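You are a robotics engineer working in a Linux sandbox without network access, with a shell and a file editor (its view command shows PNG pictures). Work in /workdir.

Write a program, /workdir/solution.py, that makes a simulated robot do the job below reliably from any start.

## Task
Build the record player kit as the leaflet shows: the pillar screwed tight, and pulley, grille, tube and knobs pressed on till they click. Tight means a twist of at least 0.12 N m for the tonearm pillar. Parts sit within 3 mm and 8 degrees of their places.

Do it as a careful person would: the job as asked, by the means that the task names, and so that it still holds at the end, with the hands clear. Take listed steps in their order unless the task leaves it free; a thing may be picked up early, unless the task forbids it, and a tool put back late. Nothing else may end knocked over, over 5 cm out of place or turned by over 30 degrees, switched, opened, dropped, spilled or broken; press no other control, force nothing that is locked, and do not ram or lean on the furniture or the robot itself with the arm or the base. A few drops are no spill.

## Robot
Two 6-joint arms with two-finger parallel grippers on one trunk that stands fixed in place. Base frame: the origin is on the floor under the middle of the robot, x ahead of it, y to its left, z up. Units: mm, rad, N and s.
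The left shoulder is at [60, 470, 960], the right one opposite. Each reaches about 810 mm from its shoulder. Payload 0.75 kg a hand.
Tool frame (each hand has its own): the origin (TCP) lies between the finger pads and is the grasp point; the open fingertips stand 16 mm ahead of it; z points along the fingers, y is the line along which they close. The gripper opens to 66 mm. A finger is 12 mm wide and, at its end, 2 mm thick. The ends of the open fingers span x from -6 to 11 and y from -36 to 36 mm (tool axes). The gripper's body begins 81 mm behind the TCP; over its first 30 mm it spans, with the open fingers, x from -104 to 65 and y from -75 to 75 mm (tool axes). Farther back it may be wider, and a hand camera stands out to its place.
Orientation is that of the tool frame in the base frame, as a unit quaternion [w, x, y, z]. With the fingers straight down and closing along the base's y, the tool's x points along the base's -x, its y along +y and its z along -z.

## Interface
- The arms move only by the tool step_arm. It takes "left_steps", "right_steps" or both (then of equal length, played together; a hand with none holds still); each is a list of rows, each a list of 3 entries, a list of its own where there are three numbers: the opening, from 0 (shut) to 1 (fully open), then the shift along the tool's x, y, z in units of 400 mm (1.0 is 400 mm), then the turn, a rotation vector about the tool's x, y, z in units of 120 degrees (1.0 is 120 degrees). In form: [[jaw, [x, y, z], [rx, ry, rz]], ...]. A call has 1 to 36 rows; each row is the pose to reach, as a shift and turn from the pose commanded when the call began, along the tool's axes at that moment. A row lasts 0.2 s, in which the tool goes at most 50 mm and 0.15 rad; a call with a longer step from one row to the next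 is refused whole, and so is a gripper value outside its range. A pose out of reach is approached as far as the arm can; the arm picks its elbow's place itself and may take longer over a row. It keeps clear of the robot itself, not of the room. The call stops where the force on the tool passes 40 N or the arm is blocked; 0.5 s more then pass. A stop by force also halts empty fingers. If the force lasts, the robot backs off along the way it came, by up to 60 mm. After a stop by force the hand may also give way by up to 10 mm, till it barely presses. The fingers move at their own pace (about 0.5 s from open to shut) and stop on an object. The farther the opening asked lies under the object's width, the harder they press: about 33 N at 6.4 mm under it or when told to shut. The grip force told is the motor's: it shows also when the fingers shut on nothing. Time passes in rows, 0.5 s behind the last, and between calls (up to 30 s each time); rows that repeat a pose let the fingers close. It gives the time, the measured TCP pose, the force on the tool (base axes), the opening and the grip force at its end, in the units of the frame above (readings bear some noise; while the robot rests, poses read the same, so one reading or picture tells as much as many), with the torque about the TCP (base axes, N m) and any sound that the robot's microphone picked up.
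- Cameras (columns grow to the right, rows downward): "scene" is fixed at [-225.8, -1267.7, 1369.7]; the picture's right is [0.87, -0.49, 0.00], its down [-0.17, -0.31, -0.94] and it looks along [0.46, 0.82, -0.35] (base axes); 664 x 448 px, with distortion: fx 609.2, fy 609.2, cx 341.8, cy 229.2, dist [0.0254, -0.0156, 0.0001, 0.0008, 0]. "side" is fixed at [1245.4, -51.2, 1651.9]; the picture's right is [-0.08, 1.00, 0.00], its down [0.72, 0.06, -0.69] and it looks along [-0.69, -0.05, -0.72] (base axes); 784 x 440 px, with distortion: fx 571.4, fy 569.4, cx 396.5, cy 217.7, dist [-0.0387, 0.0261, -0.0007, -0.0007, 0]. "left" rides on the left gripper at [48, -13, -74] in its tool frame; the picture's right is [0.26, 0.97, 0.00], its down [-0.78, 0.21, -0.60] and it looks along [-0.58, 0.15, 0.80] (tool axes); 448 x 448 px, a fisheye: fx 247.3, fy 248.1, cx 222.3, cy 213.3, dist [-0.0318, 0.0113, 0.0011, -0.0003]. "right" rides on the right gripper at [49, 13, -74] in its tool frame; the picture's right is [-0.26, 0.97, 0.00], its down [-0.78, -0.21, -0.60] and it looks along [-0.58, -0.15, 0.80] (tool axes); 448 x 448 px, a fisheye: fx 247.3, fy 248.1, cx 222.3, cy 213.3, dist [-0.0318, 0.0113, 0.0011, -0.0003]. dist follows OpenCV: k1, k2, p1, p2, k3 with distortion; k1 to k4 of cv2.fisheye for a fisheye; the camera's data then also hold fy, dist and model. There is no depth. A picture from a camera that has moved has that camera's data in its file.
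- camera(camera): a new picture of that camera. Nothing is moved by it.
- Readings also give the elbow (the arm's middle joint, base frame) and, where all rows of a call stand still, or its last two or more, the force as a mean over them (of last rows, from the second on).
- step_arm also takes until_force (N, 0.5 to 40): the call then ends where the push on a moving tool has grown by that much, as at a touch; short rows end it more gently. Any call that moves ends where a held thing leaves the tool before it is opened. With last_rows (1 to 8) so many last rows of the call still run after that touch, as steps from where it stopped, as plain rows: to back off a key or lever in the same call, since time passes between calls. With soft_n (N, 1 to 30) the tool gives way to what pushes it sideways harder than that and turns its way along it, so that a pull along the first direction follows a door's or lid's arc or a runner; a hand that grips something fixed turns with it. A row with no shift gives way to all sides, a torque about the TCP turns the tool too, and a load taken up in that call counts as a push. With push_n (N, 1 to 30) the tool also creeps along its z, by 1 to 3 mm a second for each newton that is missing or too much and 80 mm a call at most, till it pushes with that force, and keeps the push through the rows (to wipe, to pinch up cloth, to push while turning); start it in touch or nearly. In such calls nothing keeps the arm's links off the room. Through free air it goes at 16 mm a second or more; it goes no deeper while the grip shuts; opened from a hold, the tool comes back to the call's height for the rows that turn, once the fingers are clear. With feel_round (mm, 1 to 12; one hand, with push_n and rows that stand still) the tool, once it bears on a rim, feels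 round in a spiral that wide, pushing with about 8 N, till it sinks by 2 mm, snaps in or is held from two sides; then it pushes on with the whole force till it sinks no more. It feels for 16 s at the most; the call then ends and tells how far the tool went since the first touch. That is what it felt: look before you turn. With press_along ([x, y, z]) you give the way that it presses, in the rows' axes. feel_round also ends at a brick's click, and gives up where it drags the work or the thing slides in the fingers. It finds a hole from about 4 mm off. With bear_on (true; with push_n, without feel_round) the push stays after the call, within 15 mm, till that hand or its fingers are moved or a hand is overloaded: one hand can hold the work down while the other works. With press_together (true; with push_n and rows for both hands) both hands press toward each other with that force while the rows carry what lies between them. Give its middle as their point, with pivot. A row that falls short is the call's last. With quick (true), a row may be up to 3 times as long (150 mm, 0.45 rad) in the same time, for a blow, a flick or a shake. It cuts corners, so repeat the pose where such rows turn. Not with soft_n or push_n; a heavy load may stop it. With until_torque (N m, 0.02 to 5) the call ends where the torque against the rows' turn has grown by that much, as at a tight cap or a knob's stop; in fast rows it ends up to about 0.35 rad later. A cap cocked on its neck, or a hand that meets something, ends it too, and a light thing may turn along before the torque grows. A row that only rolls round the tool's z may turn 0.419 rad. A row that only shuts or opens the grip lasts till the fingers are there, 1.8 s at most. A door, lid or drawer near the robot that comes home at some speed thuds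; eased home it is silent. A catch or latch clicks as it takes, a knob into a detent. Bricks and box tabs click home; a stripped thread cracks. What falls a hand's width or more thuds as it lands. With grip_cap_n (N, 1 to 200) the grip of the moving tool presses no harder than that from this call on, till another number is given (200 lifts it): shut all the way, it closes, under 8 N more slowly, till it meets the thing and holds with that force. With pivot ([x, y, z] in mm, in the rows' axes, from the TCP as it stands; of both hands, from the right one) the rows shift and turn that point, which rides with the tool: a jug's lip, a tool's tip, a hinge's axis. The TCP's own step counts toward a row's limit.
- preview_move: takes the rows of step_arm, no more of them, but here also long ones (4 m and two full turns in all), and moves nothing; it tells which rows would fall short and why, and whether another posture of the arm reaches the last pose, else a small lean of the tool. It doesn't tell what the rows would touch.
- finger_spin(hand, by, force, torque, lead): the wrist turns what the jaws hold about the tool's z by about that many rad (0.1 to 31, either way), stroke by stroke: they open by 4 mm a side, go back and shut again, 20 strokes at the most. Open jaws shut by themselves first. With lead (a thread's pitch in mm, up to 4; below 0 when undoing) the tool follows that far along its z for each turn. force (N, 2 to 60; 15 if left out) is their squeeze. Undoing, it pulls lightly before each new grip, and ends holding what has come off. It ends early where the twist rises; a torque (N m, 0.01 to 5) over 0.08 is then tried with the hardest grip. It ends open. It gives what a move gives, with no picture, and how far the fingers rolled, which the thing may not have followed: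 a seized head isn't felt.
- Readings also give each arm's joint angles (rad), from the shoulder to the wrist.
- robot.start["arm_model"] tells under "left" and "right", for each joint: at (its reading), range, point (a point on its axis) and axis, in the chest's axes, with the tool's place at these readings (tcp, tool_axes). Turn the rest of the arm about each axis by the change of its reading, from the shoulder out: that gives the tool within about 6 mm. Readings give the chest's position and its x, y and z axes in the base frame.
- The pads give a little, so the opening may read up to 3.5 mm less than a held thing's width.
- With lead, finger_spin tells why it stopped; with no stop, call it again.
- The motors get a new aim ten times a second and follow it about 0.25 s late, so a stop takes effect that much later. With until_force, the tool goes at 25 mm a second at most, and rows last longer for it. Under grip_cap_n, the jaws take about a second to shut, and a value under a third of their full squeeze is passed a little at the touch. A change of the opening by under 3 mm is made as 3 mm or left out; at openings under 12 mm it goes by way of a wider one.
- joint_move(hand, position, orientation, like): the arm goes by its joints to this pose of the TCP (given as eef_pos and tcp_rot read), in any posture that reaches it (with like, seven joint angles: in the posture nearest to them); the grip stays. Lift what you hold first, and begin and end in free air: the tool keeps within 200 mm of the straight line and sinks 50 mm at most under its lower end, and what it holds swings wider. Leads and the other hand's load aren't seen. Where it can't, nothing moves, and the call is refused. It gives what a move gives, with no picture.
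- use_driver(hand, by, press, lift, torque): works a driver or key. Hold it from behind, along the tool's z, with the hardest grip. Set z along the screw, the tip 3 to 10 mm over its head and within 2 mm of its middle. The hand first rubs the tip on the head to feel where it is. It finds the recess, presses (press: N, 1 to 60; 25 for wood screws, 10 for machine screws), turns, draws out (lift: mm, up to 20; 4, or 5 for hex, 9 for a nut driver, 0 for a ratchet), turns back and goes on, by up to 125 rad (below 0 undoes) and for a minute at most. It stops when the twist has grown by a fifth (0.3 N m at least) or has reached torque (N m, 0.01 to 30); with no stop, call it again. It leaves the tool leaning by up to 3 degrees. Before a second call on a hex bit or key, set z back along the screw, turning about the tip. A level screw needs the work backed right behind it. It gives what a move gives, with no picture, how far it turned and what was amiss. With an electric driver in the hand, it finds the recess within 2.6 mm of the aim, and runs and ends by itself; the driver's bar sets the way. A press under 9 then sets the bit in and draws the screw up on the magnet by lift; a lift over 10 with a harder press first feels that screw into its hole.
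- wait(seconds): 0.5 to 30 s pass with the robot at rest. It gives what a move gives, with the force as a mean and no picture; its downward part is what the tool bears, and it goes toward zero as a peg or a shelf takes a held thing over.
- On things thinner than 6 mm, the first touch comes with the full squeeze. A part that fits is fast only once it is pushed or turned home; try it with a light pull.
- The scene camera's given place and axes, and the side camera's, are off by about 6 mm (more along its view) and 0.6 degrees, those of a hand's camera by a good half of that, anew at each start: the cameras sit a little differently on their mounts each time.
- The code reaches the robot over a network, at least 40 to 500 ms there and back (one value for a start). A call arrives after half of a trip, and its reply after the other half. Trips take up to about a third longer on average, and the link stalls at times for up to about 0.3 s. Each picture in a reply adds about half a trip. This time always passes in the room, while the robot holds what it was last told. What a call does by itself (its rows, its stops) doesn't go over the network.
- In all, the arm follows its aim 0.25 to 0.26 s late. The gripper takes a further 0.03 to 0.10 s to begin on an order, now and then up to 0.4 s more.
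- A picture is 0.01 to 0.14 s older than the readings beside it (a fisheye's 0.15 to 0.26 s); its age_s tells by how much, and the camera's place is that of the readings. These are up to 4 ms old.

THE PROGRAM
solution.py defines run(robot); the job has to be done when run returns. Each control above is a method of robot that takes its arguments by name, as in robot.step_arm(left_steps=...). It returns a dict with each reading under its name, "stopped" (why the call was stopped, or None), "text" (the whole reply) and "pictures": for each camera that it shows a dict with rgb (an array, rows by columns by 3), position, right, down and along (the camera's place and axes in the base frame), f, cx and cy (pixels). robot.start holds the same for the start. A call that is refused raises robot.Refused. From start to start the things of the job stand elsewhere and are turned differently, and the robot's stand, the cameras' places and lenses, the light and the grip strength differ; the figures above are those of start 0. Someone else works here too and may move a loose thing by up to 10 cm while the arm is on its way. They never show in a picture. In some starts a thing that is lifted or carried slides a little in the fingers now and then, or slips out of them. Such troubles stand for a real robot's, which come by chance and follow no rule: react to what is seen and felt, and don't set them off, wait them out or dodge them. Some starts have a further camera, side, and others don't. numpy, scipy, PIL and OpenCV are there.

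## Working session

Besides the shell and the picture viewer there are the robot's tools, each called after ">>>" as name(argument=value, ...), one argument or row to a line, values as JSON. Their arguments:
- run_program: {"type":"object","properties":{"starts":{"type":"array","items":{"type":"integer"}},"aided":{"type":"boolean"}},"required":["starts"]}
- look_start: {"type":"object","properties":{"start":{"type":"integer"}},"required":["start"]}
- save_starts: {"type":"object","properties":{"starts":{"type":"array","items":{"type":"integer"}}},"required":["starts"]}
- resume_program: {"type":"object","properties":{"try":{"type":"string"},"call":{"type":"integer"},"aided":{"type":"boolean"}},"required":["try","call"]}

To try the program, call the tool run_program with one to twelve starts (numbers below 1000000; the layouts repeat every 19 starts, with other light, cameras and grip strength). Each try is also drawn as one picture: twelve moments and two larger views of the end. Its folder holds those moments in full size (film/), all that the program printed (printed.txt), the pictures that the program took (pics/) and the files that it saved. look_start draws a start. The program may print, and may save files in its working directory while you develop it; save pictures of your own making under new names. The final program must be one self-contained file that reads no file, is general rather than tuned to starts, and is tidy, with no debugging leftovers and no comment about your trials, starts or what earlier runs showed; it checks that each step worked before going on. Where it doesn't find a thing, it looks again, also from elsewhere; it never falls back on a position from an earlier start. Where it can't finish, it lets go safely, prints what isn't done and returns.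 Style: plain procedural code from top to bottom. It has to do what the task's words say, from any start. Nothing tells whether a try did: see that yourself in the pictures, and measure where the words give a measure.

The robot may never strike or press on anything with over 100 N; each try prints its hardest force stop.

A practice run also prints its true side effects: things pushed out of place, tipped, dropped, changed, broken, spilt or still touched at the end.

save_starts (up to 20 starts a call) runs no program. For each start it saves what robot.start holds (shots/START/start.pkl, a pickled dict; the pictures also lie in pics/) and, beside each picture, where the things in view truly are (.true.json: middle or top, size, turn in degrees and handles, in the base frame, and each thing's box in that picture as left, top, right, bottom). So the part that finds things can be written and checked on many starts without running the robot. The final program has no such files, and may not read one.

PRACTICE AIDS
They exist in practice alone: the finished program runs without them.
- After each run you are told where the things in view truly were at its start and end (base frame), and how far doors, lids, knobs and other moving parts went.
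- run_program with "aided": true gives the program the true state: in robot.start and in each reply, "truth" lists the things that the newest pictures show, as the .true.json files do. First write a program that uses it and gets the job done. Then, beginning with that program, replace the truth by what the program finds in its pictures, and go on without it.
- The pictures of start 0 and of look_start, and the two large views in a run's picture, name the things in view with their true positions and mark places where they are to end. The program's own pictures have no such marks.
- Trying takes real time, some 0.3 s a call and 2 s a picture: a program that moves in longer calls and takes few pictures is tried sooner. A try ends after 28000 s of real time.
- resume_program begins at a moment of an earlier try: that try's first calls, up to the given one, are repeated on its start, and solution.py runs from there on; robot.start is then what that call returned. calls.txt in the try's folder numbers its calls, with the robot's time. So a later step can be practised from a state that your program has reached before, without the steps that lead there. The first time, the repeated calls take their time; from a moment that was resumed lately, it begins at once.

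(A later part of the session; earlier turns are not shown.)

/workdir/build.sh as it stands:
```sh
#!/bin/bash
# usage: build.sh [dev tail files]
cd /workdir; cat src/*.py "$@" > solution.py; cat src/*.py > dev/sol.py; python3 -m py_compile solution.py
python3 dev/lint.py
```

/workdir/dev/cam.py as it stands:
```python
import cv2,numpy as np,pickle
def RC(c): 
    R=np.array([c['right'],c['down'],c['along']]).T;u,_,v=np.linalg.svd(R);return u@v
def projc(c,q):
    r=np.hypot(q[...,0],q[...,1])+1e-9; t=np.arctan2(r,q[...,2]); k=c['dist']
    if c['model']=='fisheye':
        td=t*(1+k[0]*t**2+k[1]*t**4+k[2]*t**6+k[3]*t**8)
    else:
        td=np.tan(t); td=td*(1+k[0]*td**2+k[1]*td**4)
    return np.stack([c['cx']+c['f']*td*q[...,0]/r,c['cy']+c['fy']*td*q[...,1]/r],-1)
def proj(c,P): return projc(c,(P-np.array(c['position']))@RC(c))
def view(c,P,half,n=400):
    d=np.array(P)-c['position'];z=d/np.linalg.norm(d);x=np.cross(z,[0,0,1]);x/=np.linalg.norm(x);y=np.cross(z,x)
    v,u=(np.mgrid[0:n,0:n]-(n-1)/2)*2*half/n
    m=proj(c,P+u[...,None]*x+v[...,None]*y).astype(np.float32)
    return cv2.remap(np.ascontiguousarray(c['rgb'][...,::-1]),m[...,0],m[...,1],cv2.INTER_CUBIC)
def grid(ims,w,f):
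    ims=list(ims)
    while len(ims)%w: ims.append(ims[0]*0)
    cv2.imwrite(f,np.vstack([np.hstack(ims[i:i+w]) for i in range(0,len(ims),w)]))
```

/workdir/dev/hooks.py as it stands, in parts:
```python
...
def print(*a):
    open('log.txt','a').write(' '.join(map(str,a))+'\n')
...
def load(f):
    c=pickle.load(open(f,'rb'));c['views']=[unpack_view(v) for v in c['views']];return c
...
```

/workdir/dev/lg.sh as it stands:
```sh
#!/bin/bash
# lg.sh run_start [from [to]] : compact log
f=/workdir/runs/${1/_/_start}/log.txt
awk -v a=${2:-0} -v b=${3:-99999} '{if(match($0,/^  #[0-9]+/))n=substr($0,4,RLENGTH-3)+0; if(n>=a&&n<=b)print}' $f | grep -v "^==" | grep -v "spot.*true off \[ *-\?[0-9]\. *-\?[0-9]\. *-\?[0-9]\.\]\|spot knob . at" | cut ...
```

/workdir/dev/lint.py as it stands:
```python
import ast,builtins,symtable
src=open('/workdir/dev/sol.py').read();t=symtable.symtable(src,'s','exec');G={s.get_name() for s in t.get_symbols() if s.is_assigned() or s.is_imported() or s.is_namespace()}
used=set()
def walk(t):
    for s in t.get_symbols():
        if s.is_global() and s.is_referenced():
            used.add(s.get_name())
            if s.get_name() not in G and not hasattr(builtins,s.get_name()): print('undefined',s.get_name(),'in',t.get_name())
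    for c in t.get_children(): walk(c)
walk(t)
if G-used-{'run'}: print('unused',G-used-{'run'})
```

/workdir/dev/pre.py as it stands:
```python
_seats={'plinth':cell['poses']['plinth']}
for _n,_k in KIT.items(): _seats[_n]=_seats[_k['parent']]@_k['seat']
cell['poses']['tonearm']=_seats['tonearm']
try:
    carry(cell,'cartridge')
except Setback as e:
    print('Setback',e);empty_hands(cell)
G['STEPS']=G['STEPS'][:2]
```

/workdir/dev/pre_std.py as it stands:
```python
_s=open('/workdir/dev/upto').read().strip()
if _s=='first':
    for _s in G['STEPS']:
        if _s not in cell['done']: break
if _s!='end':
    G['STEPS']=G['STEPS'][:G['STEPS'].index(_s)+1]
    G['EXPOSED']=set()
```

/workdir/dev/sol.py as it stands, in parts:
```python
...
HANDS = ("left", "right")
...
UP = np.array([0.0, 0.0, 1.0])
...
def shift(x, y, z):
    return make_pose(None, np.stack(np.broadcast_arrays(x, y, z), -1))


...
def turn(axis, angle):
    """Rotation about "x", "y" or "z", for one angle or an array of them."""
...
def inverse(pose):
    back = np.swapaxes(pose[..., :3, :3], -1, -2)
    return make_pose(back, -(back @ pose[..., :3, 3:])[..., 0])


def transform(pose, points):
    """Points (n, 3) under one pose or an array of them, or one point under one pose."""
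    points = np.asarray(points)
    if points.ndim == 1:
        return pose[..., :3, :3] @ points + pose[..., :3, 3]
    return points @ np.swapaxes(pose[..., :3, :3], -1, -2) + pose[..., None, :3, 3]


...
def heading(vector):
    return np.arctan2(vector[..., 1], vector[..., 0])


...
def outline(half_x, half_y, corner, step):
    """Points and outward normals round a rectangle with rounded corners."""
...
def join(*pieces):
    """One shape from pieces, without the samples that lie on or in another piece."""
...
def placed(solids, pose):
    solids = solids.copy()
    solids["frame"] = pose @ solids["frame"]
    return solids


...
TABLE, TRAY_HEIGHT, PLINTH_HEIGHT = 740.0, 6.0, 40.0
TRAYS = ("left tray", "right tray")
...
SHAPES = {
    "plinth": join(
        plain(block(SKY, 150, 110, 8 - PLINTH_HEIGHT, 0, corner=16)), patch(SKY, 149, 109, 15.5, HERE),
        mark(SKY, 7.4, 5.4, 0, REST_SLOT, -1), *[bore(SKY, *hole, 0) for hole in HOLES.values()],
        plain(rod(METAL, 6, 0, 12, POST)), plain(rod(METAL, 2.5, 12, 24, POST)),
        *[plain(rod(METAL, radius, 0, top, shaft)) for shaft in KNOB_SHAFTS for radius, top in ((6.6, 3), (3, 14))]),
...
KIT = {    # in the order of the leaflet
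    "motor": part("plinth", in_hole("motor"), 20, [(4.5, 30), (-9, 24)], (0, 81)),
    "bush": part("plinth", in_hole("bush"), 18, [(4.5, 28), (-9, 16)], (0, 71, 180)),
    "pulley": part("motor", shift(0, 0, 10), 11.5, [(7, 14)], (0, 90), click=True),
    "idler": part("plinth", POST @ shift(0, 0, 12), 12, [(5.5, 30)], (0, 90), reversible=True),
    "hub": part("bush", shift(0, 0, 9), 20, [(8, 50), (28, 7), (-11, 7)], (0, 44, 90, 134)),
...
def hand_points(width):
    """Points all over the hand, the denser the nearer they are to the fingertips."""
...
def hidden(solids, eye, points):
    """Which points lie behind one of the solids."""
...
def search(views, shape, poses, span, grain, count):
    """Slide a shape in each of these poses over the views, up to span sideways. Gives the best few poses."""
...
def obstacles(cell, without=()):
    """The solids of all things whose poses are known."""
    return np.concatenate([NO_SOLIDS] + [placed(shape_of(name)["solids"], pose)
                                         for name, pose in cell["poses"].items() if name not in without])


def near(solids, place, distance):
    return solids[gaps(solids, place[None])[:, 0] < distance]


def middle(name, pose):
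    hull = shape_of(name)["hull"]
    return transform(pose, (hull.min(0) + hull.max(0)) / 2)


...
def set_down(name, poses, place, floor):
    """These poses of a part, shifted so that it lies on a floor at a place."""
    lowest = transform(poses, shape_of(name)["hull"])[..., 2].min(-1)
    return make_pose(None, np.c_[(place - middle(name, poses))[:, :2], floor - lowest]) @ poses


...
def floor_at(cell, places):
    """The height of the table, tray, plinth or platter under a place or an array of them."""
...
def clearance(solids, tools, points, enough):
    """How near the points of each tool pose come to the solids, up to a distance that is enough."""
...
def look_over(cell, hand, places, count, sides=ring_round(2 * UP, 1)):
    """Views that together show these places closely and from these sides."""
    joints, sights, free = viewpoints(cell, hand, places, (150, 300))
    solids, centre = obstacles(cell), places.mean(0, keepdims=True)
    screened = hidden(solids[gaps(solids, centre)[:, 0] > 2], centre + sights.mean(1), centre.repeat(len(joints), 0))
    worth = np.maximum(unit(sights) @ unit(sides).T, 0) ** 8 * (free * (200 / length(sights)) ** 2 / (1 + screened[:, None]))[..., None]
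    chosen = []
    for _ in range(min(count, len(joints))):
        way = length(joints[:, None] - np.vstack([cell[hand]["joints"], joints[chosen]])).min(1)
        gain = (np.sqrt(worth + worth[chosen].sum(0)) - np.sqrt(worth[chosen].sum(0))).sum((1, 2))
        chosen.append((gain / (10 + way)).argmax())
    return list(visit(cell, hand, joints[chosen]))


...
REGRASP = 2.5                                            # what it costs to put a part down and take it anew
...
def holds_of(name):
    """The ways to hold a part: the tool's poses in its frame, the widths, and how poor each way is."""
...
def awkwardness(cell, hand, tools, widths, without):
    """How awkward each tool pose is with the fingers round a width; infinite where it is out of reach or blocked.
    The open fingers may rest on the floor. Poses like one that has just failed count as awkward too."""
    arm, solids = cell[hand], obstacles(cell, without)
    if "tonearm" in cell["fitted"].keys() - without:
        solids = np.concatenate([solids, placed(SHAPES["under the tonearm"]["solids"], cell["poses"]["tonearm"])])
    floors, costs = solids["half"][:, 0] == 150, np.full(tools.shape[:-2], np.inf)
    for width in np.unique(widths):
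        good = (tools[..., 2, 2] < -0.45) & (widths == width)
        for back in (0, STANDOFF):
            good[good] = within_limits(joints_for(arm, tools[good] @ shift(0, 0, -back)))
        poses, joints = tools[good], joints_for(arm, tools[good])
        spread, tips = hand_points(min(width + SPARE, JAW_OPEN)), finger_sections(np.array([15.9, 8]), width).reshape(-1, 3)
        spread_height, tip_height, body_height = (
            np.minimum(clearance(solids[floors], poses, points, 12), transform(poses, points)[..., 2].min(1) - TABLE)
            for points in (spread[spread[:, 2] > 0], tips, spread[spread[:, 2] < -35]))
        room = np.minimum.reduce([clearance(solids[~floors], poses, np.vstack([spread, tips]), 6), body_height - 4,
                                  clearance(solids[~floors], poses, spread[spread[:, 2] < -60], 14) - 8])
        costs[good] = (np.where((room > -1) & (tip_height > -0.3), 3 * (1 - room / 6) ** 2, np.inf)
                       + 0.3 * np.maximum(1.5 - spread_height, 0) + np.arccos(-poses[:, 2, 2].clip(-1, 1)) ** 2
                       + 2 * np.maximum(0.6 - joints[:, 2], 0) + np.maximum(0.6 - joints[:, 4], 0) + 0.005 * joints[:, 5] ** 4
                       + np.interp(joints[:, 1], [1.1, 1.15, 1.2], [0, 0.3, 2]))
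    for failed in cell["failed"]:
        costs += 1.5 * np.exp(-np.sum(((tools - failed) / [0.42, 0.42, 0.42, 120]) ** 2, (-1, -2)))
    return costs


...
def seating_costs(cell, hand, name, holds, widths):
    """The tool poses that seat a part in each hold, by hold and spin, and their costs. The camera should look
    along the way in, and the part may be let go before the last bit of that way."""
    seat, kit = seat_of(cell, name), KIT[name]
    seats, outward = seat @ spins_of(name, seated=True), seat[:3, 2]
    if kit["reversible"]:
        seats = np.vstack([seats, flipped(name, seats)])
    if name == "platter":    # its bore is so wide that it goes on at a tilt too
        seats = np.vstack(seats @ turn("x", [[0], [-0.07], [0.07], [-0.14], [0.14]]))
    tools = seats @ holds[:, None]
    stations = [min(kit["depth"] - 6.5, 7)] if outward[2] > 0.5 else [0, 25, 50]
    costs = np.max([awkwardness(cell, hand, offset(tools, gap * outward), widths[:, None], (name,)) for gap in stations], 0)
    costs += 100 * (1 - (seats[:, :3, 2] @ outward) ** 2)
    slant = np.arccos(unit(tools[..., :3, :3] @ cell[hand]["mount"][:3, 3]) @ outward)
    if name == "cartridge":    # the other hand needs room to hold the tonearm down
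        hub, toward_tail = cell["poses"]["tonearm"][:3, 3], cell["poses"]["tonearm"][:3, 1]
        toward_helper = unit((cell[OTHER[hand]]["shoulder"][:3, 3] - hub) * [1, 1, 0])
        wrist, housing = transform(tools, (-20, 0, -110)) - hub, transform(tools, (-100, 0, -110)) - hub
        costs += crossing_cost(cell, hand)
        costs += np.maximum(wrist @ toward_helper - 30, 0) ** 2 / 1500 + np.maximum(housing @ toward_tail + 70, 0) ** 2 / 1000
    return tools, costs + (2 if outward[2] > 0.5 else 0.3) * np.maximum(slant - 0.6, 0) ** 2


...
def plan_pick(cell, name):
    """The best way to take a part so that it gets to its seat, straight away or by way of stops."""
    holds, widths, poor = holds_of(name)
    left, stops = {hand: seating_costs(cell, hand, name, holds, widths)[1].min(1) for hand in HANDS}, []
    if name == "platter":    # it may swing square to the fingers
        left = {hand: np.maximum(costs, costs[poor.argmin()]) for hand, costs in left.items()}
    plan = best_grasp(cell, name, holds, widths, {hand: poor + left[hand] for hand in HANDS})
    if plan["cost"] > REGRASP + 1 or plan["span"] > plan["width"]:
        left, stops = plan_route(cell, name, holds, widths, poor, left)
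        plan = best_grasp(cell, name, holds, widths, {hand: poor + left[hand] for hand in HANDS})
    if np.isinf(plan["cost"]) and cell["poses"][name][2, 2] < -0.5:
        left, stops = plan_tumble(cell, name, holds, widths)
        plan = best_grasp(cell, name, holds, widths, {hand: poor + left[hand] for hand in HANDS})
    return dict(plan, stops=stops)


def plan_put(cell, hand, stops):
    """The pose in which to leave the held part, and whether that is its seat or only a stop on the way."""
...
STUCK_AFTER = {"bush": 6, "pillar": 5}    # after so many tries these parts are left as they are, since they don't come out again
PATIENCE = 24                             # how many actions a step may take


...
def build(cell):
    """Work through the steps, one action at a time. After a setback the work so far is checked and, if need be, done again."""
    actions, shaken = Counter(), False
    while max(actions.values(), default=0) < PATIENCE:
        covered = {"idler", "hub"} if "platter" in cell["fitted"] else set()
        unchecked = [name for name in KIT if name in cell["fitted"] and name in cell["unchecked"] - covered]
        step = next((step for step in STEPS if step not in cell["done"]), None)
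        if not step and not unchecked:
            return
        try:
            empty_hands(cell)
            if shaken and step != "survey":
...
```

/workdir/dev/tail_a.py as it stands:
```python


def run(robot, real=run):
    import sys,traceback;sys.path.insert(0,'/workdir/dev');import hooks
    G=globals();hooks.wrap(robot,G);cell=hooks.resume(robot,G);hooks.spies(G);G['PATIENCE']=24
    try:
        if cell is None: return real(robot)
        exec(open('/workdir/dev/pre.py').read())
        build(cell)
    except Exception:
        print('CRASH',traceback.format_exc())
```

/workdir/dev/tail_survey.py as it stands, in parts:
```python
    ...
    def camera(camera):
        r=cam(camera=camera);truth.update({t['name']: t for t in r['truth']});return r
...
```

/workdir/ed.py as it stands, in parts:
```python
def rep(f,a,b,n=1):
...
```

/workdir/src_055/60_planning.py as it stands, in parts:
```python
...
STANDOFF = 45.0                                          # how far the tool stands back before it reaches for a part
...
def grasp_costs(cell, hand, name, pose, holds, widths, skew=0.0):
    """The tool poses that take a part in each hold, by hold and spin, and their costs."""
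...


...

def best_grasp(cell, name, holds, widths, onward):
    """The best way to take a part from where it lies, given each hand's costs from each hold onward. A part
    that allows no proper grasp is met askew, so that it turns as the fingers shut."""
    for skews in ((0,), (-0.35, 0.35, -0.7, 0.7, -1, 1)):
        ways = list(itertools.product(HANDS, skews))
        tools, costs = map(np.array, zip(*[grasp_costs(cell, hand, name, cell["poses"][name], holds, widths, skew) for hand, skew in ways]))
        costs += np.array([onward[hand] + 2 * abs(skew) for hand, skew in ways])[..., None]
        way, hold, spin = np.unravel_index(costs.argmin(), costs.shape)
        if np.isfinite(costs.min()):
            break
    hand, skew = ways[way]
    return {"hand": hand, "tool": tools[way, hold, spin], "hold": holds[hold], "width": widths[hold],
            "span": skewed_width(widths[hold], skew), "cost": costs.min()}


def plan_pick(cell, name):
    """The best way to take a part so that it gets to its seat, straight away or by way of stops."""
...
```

```bash
cd /workdir && export OMP_NUM_THREADS=1; cp dev/pre_std.py dev/pre.py; python3 - <<'E'
from ed import *
rep('60','''    """The best way to take a part from where it lies, given each hand's costs from each hold onward. A part
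    that allows no proper grasp is met askew, so that it turns as the fingers shut."""
    for skews in ((0,), (-0.35, 0.35, -0.7, 0.7, -1, 1)):
        ways = list(itertools.product(HANDS, skews))
        tools, costs = map(np.array, zip(*[grasp_costs(cell, hand, name, cell["poses"][name], holds, widths, skew) for hand, skew in ways]))
        costs += np.array([onward[hand] + 2 * abs(skew) for hand, skew in ways])[..., None]
''','''    """The best way to take a part from where it lies, given each hand's costs from each hold onward. The camera
    should see the part beforehand. A part that allows no proper grasp is met askew, so that it turns as the fingers shut."""
    pose = cell["poses"][name]
    screens = near(obstacles(cell, (name, *TRAYS, KIT[name]["parent"]) if name in cell["fitted"] else (name, *TRAYS)), middle(name, pose), 120)
    for skews in ((0,), (-0.35, 0.35, -0.7, 0.7, -1, 1)):
        ways = list(itertools.product(HANDS, skews))
        tools, costs = map(np.array, zip(*[grasp_costs(cell, hand, name, pose, holds, widths, skew) for hand, skew in ways]))
        costs += np.array([onward[hand] + 2 * abs(skew) for hand, skew in ways])[..., None]
''')
E
cp src_055/60_planning.py src/; python3 - <<'E'
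from ed import *
rep('60','''def best_grasp(''','''def screened(cell, hand, name, tools):
    """From which tool poses, stood back, the plinth hides a loose part from the camera."""
    eyes = transform(tools, cell[hand]["mount"][:3, 3] - STANDOFF * UP).reshape(-1, 3)
    plinth, centre = placed(SHAPES["plinth"]["solids"][:1], cell["poses"]["plinth"]), middle(name, cell["poses"][name])
    return hidden(plinth, eyes, centre + 0 * eyes).reshape(tools.shape[:-2]) & (centre[2] < TABLE + PLINTH_HEIGHT - 15)


def best_grasp(''')
rep('60','''        costs += np.array([onward[hand] + 2 * abs(skew) for hand, skew in ways])[..., None]
''','''        costs += [onward[hand][:, None] + 2 * abs(skew) + 4 * screened(cell, hand, name, poses) for (hand, skew), poses in zip(ways, tools)]
''')
rep('50','''    screened = hidden(solids[gaps''','''    blocked = hidden(solids[gaps''')
rep('50','''(1 + screened[:, None])''','''(1 + blocked[:, None])''')
rep('90','''PATIENCE = 24                             # how many actions a step may take
''','''PATIENCE = 40                             # how many actions a step may take
MOST_SEARCHES = 10                        # how often in a row a part is looked for
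''')
rep('90','''    while max(actions.values(), default=0) < PATIENCE:''','''    while max(actions.values(), default=0) < PATIENCE and max(cell["searches"].values(), default=0) <= MOST_SEARCHES:''')
E
sed -i "s/;G\['PATIENCE'\]=24//" dev/tail_a.py; ./build.sh dev/tail_a.py; cd dev; cat > t40.py <<'E'
from dv import *
import hooks,re,sol
L=open('../runs/055_start17106/log.txt').read();print(re.findall(r'== pulley: call (\d+)',L))
c=hooks.load('../runs/055_start17106/ck738.pkl');c['failed']=[];name='pulley'
for i in range(4):
    t=time.time();r=plan_pick(c,name)
    S=placed(SHAPES['plinth']['solids'][:1],c['poses']['plinth'])
    print(r['hand'],r['width'],r['span'],r['cost'].round(1),'lean %.0f'%np.degrees(np.arccos(-r['tool'][2,2])),screened(c,r['hand'],name,r['tool'][None]),'room',clearance(S,r['tool']@shift(0,0,-np.arange(0,45,4)),hand_points(23),20),'%.1fs'%(time.time()-t))
    c['failed'].append(r['tool'])
E
python3 t40.py
```

```text
['591', '594', '606', '647', '657', '685', '694', '712', '714', '738', '741', '744', '824', '828', '831', '924', '928', '931', '1021', '1035', '1038', '1128', '1146', '1149', '1225']
left 14 14.0 7.5 lean 33 [ True] room [-8.2 -7.5 -7.3 -5.6 -6.5 -4.5 -5.5 -4.  -4.2 -3.9 -1.2  2.2] 1.7s
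left 14 14.0 8.4 lean 22 [False] room [-8.6 -7.1 -8.3 -4.6 -5.4 -3.5 -3.3 -1.7 -2.1 -0.1  0.5  4.2] 1.6s
left 14 14.0 9.0 lean 33 [ True] room [-8.2 -7.5 -7.3 -5.6 -6.5 -4.5 -5.5 -4.  -4.2 -3.9 -1.2  2.2] 1.6s
left 14 14.0 9.7 lean 30 [ True] room [-10.9  -8.4 -10.4  -7.4  -8.4  -6.6  -7.3  -5.1  -6.3  -5.4  -3.1   0.4] 1.6s
```

```bash
cd /workdir && export OMP_NUM_THREADS=1; python3 - <<'E'
from ed import *
rep('60','spread[spread[:, 2] < -35]','spread[spread[:, 2] < -15]')
E
./build.sh dev/tail_a.py; cd dev; python3 t40.py; cat > t41.py <<'E'
from dv import *
import hooks,re,sol
c=hooks.load('../runs/055_start17106/ck738.pkl');c['failed']=[];name='pulley'
P=c['poses']['plinth'];print(P[:2,3],np.degrees(heading(P[:3,0])))
rng=np.random.default_rng(0);real=sol.screened
for gap in (10,20,35,55):
  pts,out=outline(150+gap,110+gap,16+gap,8)[:2];row=[]
  for p in pts[::len(pts)//12]:
    q=transform(P,p)
    if q[0]<200: continue
    c['poses'][name]=set_down(name,(turn('z',rng.uniform(0,6))@turn('y',np.pi/2))[None],q,floor_at(c,q))[0]
    sol.screened=lambda *a:0;r0=plan_pick(c,name);sol.screened=real;r=plan_pick(c,name)
    row.append('(%d,%d) %.1f%s->%.1f%s'%(*q[:2],r0['cost'],'H'*int(real(c,r0['hand'],name,r0['tool'][None])[0]),r['cost'],'H'*int(real(c,r['hand'],name,r['tool'][None])[0])))
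  print(gap,' | '.join(row))
E
python3 t41.py
```

```text
['591', '594', '606', '647', '657', '685', '694', '712', '714', '738', '741', '744', '824', '828', '831', '924', '928', '931', '1021', '1035', '1038', '1128', '1146', '1149', '1225']
left 14 20.013961494994874 14.7 lean 31 [False] room [ 1.5  3.7  3.3  5.   6.2  7.2  8.4  9.5 10.5 11.7 12.8 14.8] 2.7s
left 14 20.013961494994874 16.2 lean 31 [False] room [ 1.5  3.7  3.3  5.   6.2  7.2  8.4  9.5 10.5 11.7 12.8 14.8] 2.7s
left 14 20.013961494994874 17.7 lean 31 [False] room [ 1.5  3.7  3.3  5.   6.2  7.2  8.4  9.5 10.5 11.7 12.8 14.8] 2.7s
left 14 20.013961494994874 19.2 lean 31 [False] room [ 1.5  3.7  3.3  5.   6.2  7.2  8.4  9.5 10.5 11.7 12.8 14.8] 2.8s
[368.1 -30.1] 164.29457584476506
10 (548,24) 10.2->10.2 | (236,92) inf->inf | (212,9) inf->inf | (384,-159) 7.9->7.9 | (301,-136) 3.2->3.2 | (217,-112) 10.2->10.2 | (527,-54) inf->inf | (504,-137) 10.8->10.8 | (472,65) 7.4->7.4 | (389,88) 7.5->7.5 | (305,112) 6.8->6.8
20 (498,-180) 6.3->6.3 | (253,130) 5.9->5.9 | (213,49) 11.0->11.0 | (404,-175) 2.7->2.7 | (313,-149) 6.3->6.3 | (222,-124) 6.5->6.5 | (537,-57) 7.3->7.3 | (511,-147) 6.8->6.8 | (460,79) 4.9->4.9 | (369,104) 3.8->3.8 | (278,130) 2.2->2.2
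35 (482,-206) 5.7->5.7 | (563,54) 6.8->6.8 | (219,121) 8.4->8.4 | (454,-204) 5.6->5.6 | (355,-177) 5.1->5.1 | (256,-149) 4.8->4.8 | (559,-31) 9.3->9.3 | (532,-129) 6.4->6.4 | (479,89) 5.0->5.0 | (380,116) 3.2->3.2 | (282,144) 2.1->2.1
55 (456,-226) 5.8->5.8 | (591,8) 8.7->8.7 | (279,165) 2.4->2.4 | (418,-215) 10.0->10.0 | (312,-185) 2.6->2.6 | (205,-155) 2.6->2.6 | (564,-89) 6.0->6.0 | (522,97) 3.1->3.1 | (416,127) 2.2->2.2 | (310,157) 3.3->3.3
```

```bash
cd /workdir && export OMP_NUM_THREADS=1; cp src_055/60_planning.py src_055/50_moving.py src/; python3 - <<'E'
from ed import *
rep('60','spread[spread[:, 2] < -35]','spread[spread[:, 2] < -15]')
E
./build.sh dev/tail_a.py; cat src_055/*.py > dev/old.py; cd dev; cat > t42.py <<'E'
from dv import *
import hooks,re,sol,old
n=ch=0
for d in sorted(glob.glob('../runs/%s_*'%sys.argv[1])):
    ck=None
    for l in open(d+'/log.txt'):
        m=re.match(r'== .*: call (\d+)',l)
        if m: ck=m[1]
        m=re.search(r'plan_pick (\w+( \d)?) (left|right)',l)
        if m and ck:
            c=hooks.load(f'{d}/ck{ck}.pkl');name=m[1]
            if name not in c['poses'] or KIT[name]['parent'] not in c['poses']: continue
            a,b=old.plan_pick(c,name),plan_pick(c,name);n+=1
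            if np.abs(a['tool']-b['tool']).max()>.01 or abs(a['cost']-b['cost'])>.3:
                f=lambda r:'%s w%d/%d lean %.0f cost %.1f'%(r['hand'],r['width'],r['span'],np.degrees(np.arccos(-r['tool'][2,2])),r['cost'])
                ch+=1;print(d[-5:],ck,name,f(a),'->',f(b),flush=True)
print(n,ch)
E
(timeout 560 python3 t42.py 050 > t42a.txt &  timeout 560 python3 t42.py 052 > t42b.txt; wait); cat t42a.txt t42b.txt
```

```text
11400 323 motor left w30/30 lean 36 cost 2.1 -> left w30/30 lean 31 cost 3.5
11400 411 motor left w30/30 lean 34 cost 2.5 -> left w30/30 lean 29 cost 4.0
11400 523 motor left w30/30 lean 31 cost 3.4 -> left w24/24 lean 10 cost 4.2
11400 549 motor left w30/30 lean 21 cost 2.5 -> left w30/30 lean 25 cost 2.8
11400 1714 knob 1 right w22/22 lean 20 cost 0.3 -> right w22/22 lean 13 cost 0.5
11406 699 platter left w43/43 lean 23 cost 12.7 -> left w43/50 lean 38 cost inf
11406 781 platter left w43/43 lean 22 cost 11.3 -> left w43/50 lean 37 cost inf
11417 1171 cartridge right w24/43 lean 52 cost 8.8 -> right w22/22 lean 37 cost 9.4
200 8
13305 823 adapter right w38/38 lean 7 cost 0.4 -> right w38/38 lean 8 cost 0.6
13310 1105 tube right w20/20 lean 48 cost 5.8 -> right w20/20 lean 38 cost 6.7
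13313 1006 cartridge right w24/30 lean 45 cost 12.6 -> right w22/22 lean 40 cost 10.2
13316 1201 counterweight right w24/24 lean 45 cost 4.7 -> right w24/24 lean 45 cost 5.4
216 4/workdir/dev/t42.py:14: RuntimeWarning: invalid value encountered in scalar subtract
  if np.abs(a['tool']-b['tool']).max()>.01 or abs(a['cost']-b['cost'])>.3:
```

```bash
cd /workdir && export OMP_NUM_THREADS=1; dev/lg.sh 050_11406 695 860 | cut -c1-330; cd dev; cat > t43.py <<'E'
from dv import *
import hooks,re,sol,old
for d,ck,name in (('050_start11406',699,'platter'),('050_start11406',781,'platter'),('050_start11400',323,'motor'),('052_start13310',1105,'tube')):
    c=hooks.load(f'../runs/{d}/ck{ck}.pkl');r=old.plan_pick(c,name);a=c[r['hand']]
    a['held'],a['held pose'],a['grip']=name,inverse(r['hold']),r['width']
    p,f=old.plan_put(c,r['hand'],r['stops'])
    S=obstacles(c,(name,));S=S[S['half'][:,0]==150];H=hand_points(r['width']+9)
    print(d,name,c['poses']['plinth'][:2,3],p[:3,3],f)
    for t in (r['tool'],p@r['hold']):
        print([(z,clearance(S,t[None],H[H[:,2]==z],20)[0].round(1).item()) for z in (-10,-19,-29,-40,-53)])
    print(sorted([(round(o,1),*q[:2,3].round().tolist()) for q,o in r['stops']])[:3], sorted([(round(o,1),*q[:2,3].round().tolist()) for q,o in plan_pick(c,name)['stops']])[:3])
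E
python3 t43.py
```

```text
#700 inspect hub 0.47 at [-55 0.2 19.4] err [0.2 0.4 0.5] TRUE [-55.1 0.8 21 ] tilt 1; 
#700 pick platter left w43/43 pitch 22 lean 23 cost 12.7 at [612 269 765] t1 off [-12 11 0] t0; #712 grasp seen 0.65 miss [0.1 -0.7 0.2] width 44.4; #715 held 0.64 moved [1.1 -0.8 0.4] w 44.2 tilt 2/1; #715 put seat lean 21; #719 held 0.59 moved [0.5 -0.4 0.1] w 44.2 tilt 0/0; 
Setback: the platter has turned in the fingers; #726 held 0.66 moved [-0.1 0.1 0 ] w 43.9 tilt 1/1; #736 put_aside ok; 
#738 locate_plinth [368.8 -31.6] yaw 163.9; 
#749 inspect idler 0.57 at [-92 -17.1 16.9] err [0.3 -0.6 0.9] TRUE [-91.6 -17.3 18 ] tilt 0; 
#759 inspect hub 0.48 at [-55.1 0.3 19.4] err [0.4 0.4 1.1] TRUE [-55.1 0.8 21 ] tilt 1; 
#769 candidates platter [0.29, 0.14, 0.14]; #782 examine platter 0.34; #782 spot platter at [313 424 746] t1 off [-16 4 -1] t0; 
#782 pick platter left w43/43 pitch 22 lean 22 cost 11.3 at [313 424 746] t1 off [-16 4 -1] t0; #792 grasp seen 0.72 miss [1 -0.6 0.1] width 44.4; #795 held 0.57 moved [16.3 -0.8 2.6] w 44.0 tilt 16/16; #795 put seat lean 10; #799 held 0.75 moved [0.4 -0.4 0.2] w 44.0 tilt 4/4; #803 held 0.75 moved [0.5 -0.2 0 ] w 44.0 tilt 3/3;
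#834 inspect platter 0.59 at [-54.7 -0.3 30.1] err [0.4 0.1 0.6] TRUE [-53.6 -0.9 32 ] tilt 1; 
#834 pick adapter right w38/38 pitch 0 lean 1 cost 0.2 at [412 -243 752] t1 off [0 7 -1] t0; #847 grasp seen 0.31 miss [0 -0.5 1.2] width 36.7; #848 put seat lean 1; #852 held 0.41 moved [-0.4 -1.3 0.9] w 36.7 tilt 1/0; #856 held 0.45 moved [-0.3 -0.2 0.2] w 36.7 tilt 1/0; entry [0.2 -0.3 -5.7] [0.9, 1.4, 1.3]; left [0.3 -0.2 -1
050_start11406 platter [369.  -33.4] [421.8 -48.6 805.4] True
[(-10, 20.0), (-19, 20.0), (-29, 20.0), (-40, 20.0), (-53, 20.0)]
[(-10, 20.0), (-19, 20.0), (-29, 20.0), (-40, 20.0), (-53, 20.0)]
[(np.float64(3.7), 280.0, -248.0), (np.float64(3.7), 280.0, -248.0), (np.float64(3.7), 280.0, -248.0)] [(np.float64(3.7), 280.0, -248.0), (np.float64(3.7), 280.0, -248.0), (np.float64(3.7), 280.0, -248.0)]
050_start11406 platter [366.7 -34.3] [419.5 -49.6 805. ] True
[(-10, 20.0), (-19, 20.0), (-29, 20.0), (-40, 20.0), (-53, 20.0)]
[(-10, 20.0), (-19, 20.0), (-29, 20.0), (-40, 20.0), (-53, 20.0)]
[(np.float64(3.7), 280.0, -248.0), (np.float64(3.7), 280.0, -248.0), (np.float64(3.7), 280.0, -248.0)] [(np.float64(3.7), 280.0, -248.0), (np.float64(3.7), 280.0, -248.0), (np.float64(3.7), 280.0, -248.0)]
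050_start11400 motor [299.3  60.1] [265.2 165.7 780. ] True
[(-10, 6.1), (-19, -0.7), (-29, 1.8), (-40, 9.0), (-53, 15.5)]
[(-10, 12.7), (-19, 16.8), (-29, 20.0), (-40, 20.0), (-53, 20.0)]
[] [(np.float64(2.6), 520.0, 104.0), (np.float64(3.0), 504.0, 8.0), (np.float64(3.6), 280.0, -200.0)]
052_start13310 tube [358.9 -43.4] [467.4 -15.2 780. ] True
[(-10, 0.5), (-19, 3.4), (-29, 6.7), (-40, 10.1), (-53, 12.9)]
[(-10, 20.0), (-19, 20.0), (-29, 20.0), (-40, 20.0), (-53, 20.0)]
[(np.float64(4.1), 271.0, 131.0), (np.float64(4.2), 259.0, 143.0), (np.float64(4.2), 259.0, 159.0)] [(np.float64(4.1), 271.0, 131.0), (np.float64(4.2), 259.0, 143.0), (np.float64(4.2), 259.0, 159.0)]
```

```bash
cd /workdir && export OMP_NUM_THREADS=1; python3 - <<'E'
from ed import *
rep('60','np.maximum(costs, costs[poor.argmin()])','np.maximum(costs, min(costs[poor.argmin()], 4 * REGRASP))')
E
./build.sh dev/tail_a.py; cd dev; cat > t43.py <<'E'
from dv import *
import hooks,re,sol,old
for d,ck,name in (('050_start11406',699,'platter'),('050_start11406',781,'platter')):
    c=hooks.load(f'../runs/{d}/ck{ck}.pkl')
    for M in (old,sol):
      r=M.plan_pick(c,name);a=c[r['hand']]
      a['held'],a['held pose'],a['grip']=name,inverse(r['hold']),r['width']
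      p,f=M.plan_put(c,r['hand'],r['stops'])
      print(r['hand'],r['cost'],'pitch %.0f lean %.0f'%(np.degrees(np.arccos(-r['hold'][2,2])),np.degrees(np.arccos(-r['tool'][2,2]))),p[:3,3],f,'seat lean %.0f tilt %.0f'%(np.degrees(np.arccos(-(p@r['hold'])[2,2])),np.degrees(np.arccos(p[2,2]))))
    holds,widths,poor=holds_of(name)
    k=seating_costs(c,'left',name,holds,widths)[1].min(1);print([(int(round(np.degrees(np.arcsin(h[2,0])))),round(float(x),1)) for h,x in list(zip(holds,k))[:11]])
E
python3 t43.py; cat pdrop until; rm -rf ../runs/046_*
```

```text
left 12.709875002806491 pitch 22 lean 23 [421.8 -48.6 805.4] True seat lean 23 tilt 0
left 11.746638251813371 pitch 8 lean 8 [421.8 -48.6 805.4] True seat lean 12 tilt 4
[(38, 1.6), (30, 1.5), (22, 1.5), (15, 1.3), (7, 1.9), (0, inf), (-7, 2.0), (-15, 1.6), (-23, 2.2), (-30, 2.7), (-38, 3.1)]
left 11.292546047780206 pitch 22 lean 22 [419.5 -49.6 805. ] True seat lean 22 tilt 0
left 10.676215452727877 pitch 7 lean 7 [419.5 -49.6 805. ] True seat lean 12 tilt 4
[(38, 1.6), (30, 1.5), (22, 1.5), (15, 1.4), (7, 1.9), (0, inf), (-7, 2.1), (-15, 1.6), (-23, 2.2), (-30, 2.7), (-38, 3.1)]
0
none
```

```bash
cd /workdir && export OMP_NUM_THREADS=1; python3 - <<'E'
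from ed import *
rep('60','turn("x", [[0], [-0.07], [0.07], [-0.14], [0.14]])','turn("x", 0.07 * np.arange(-3, 4)[:, None])')
E
./build.sh dev/tail_a.py; cd dev; python3 t43.py
```

```text
left 12.709875002806491 pitch 22 lean 23 [421.8 -48.6 805.4] True seat lean 23 tilt 0
left 7.125793014570803 pitch 0 lean 1 [421.8 -48.6 805.4] True seat lean 12 tilt 12
[(38, 1.6), (30, 1.5), (22, 1.5), (15, 1.3), (7, 1.9), (0, 5.8), (-7, 2.0), (-15, 1.6), (-23, 2.2), (-30, 2.7), (-38, 3.1)]
left 11.292546047780206 pitch 22 lean 22 [419.5 -49.6 805. ] True seat lean 22 tilt 0
left 6.1726123323711715 pitch 0 lean 1 [419.5 -49.6 805. ] True seat lean 12 tilt 12
[(38, 1.6), (30, 1.5), (22, 1.5), (15, 1.4), (7, 1.9), (0, 5.8), (-7, 2.1), (-15, 1.6), (-23, 2.2), (-30, 2.7), (-38, 3.1)]
```

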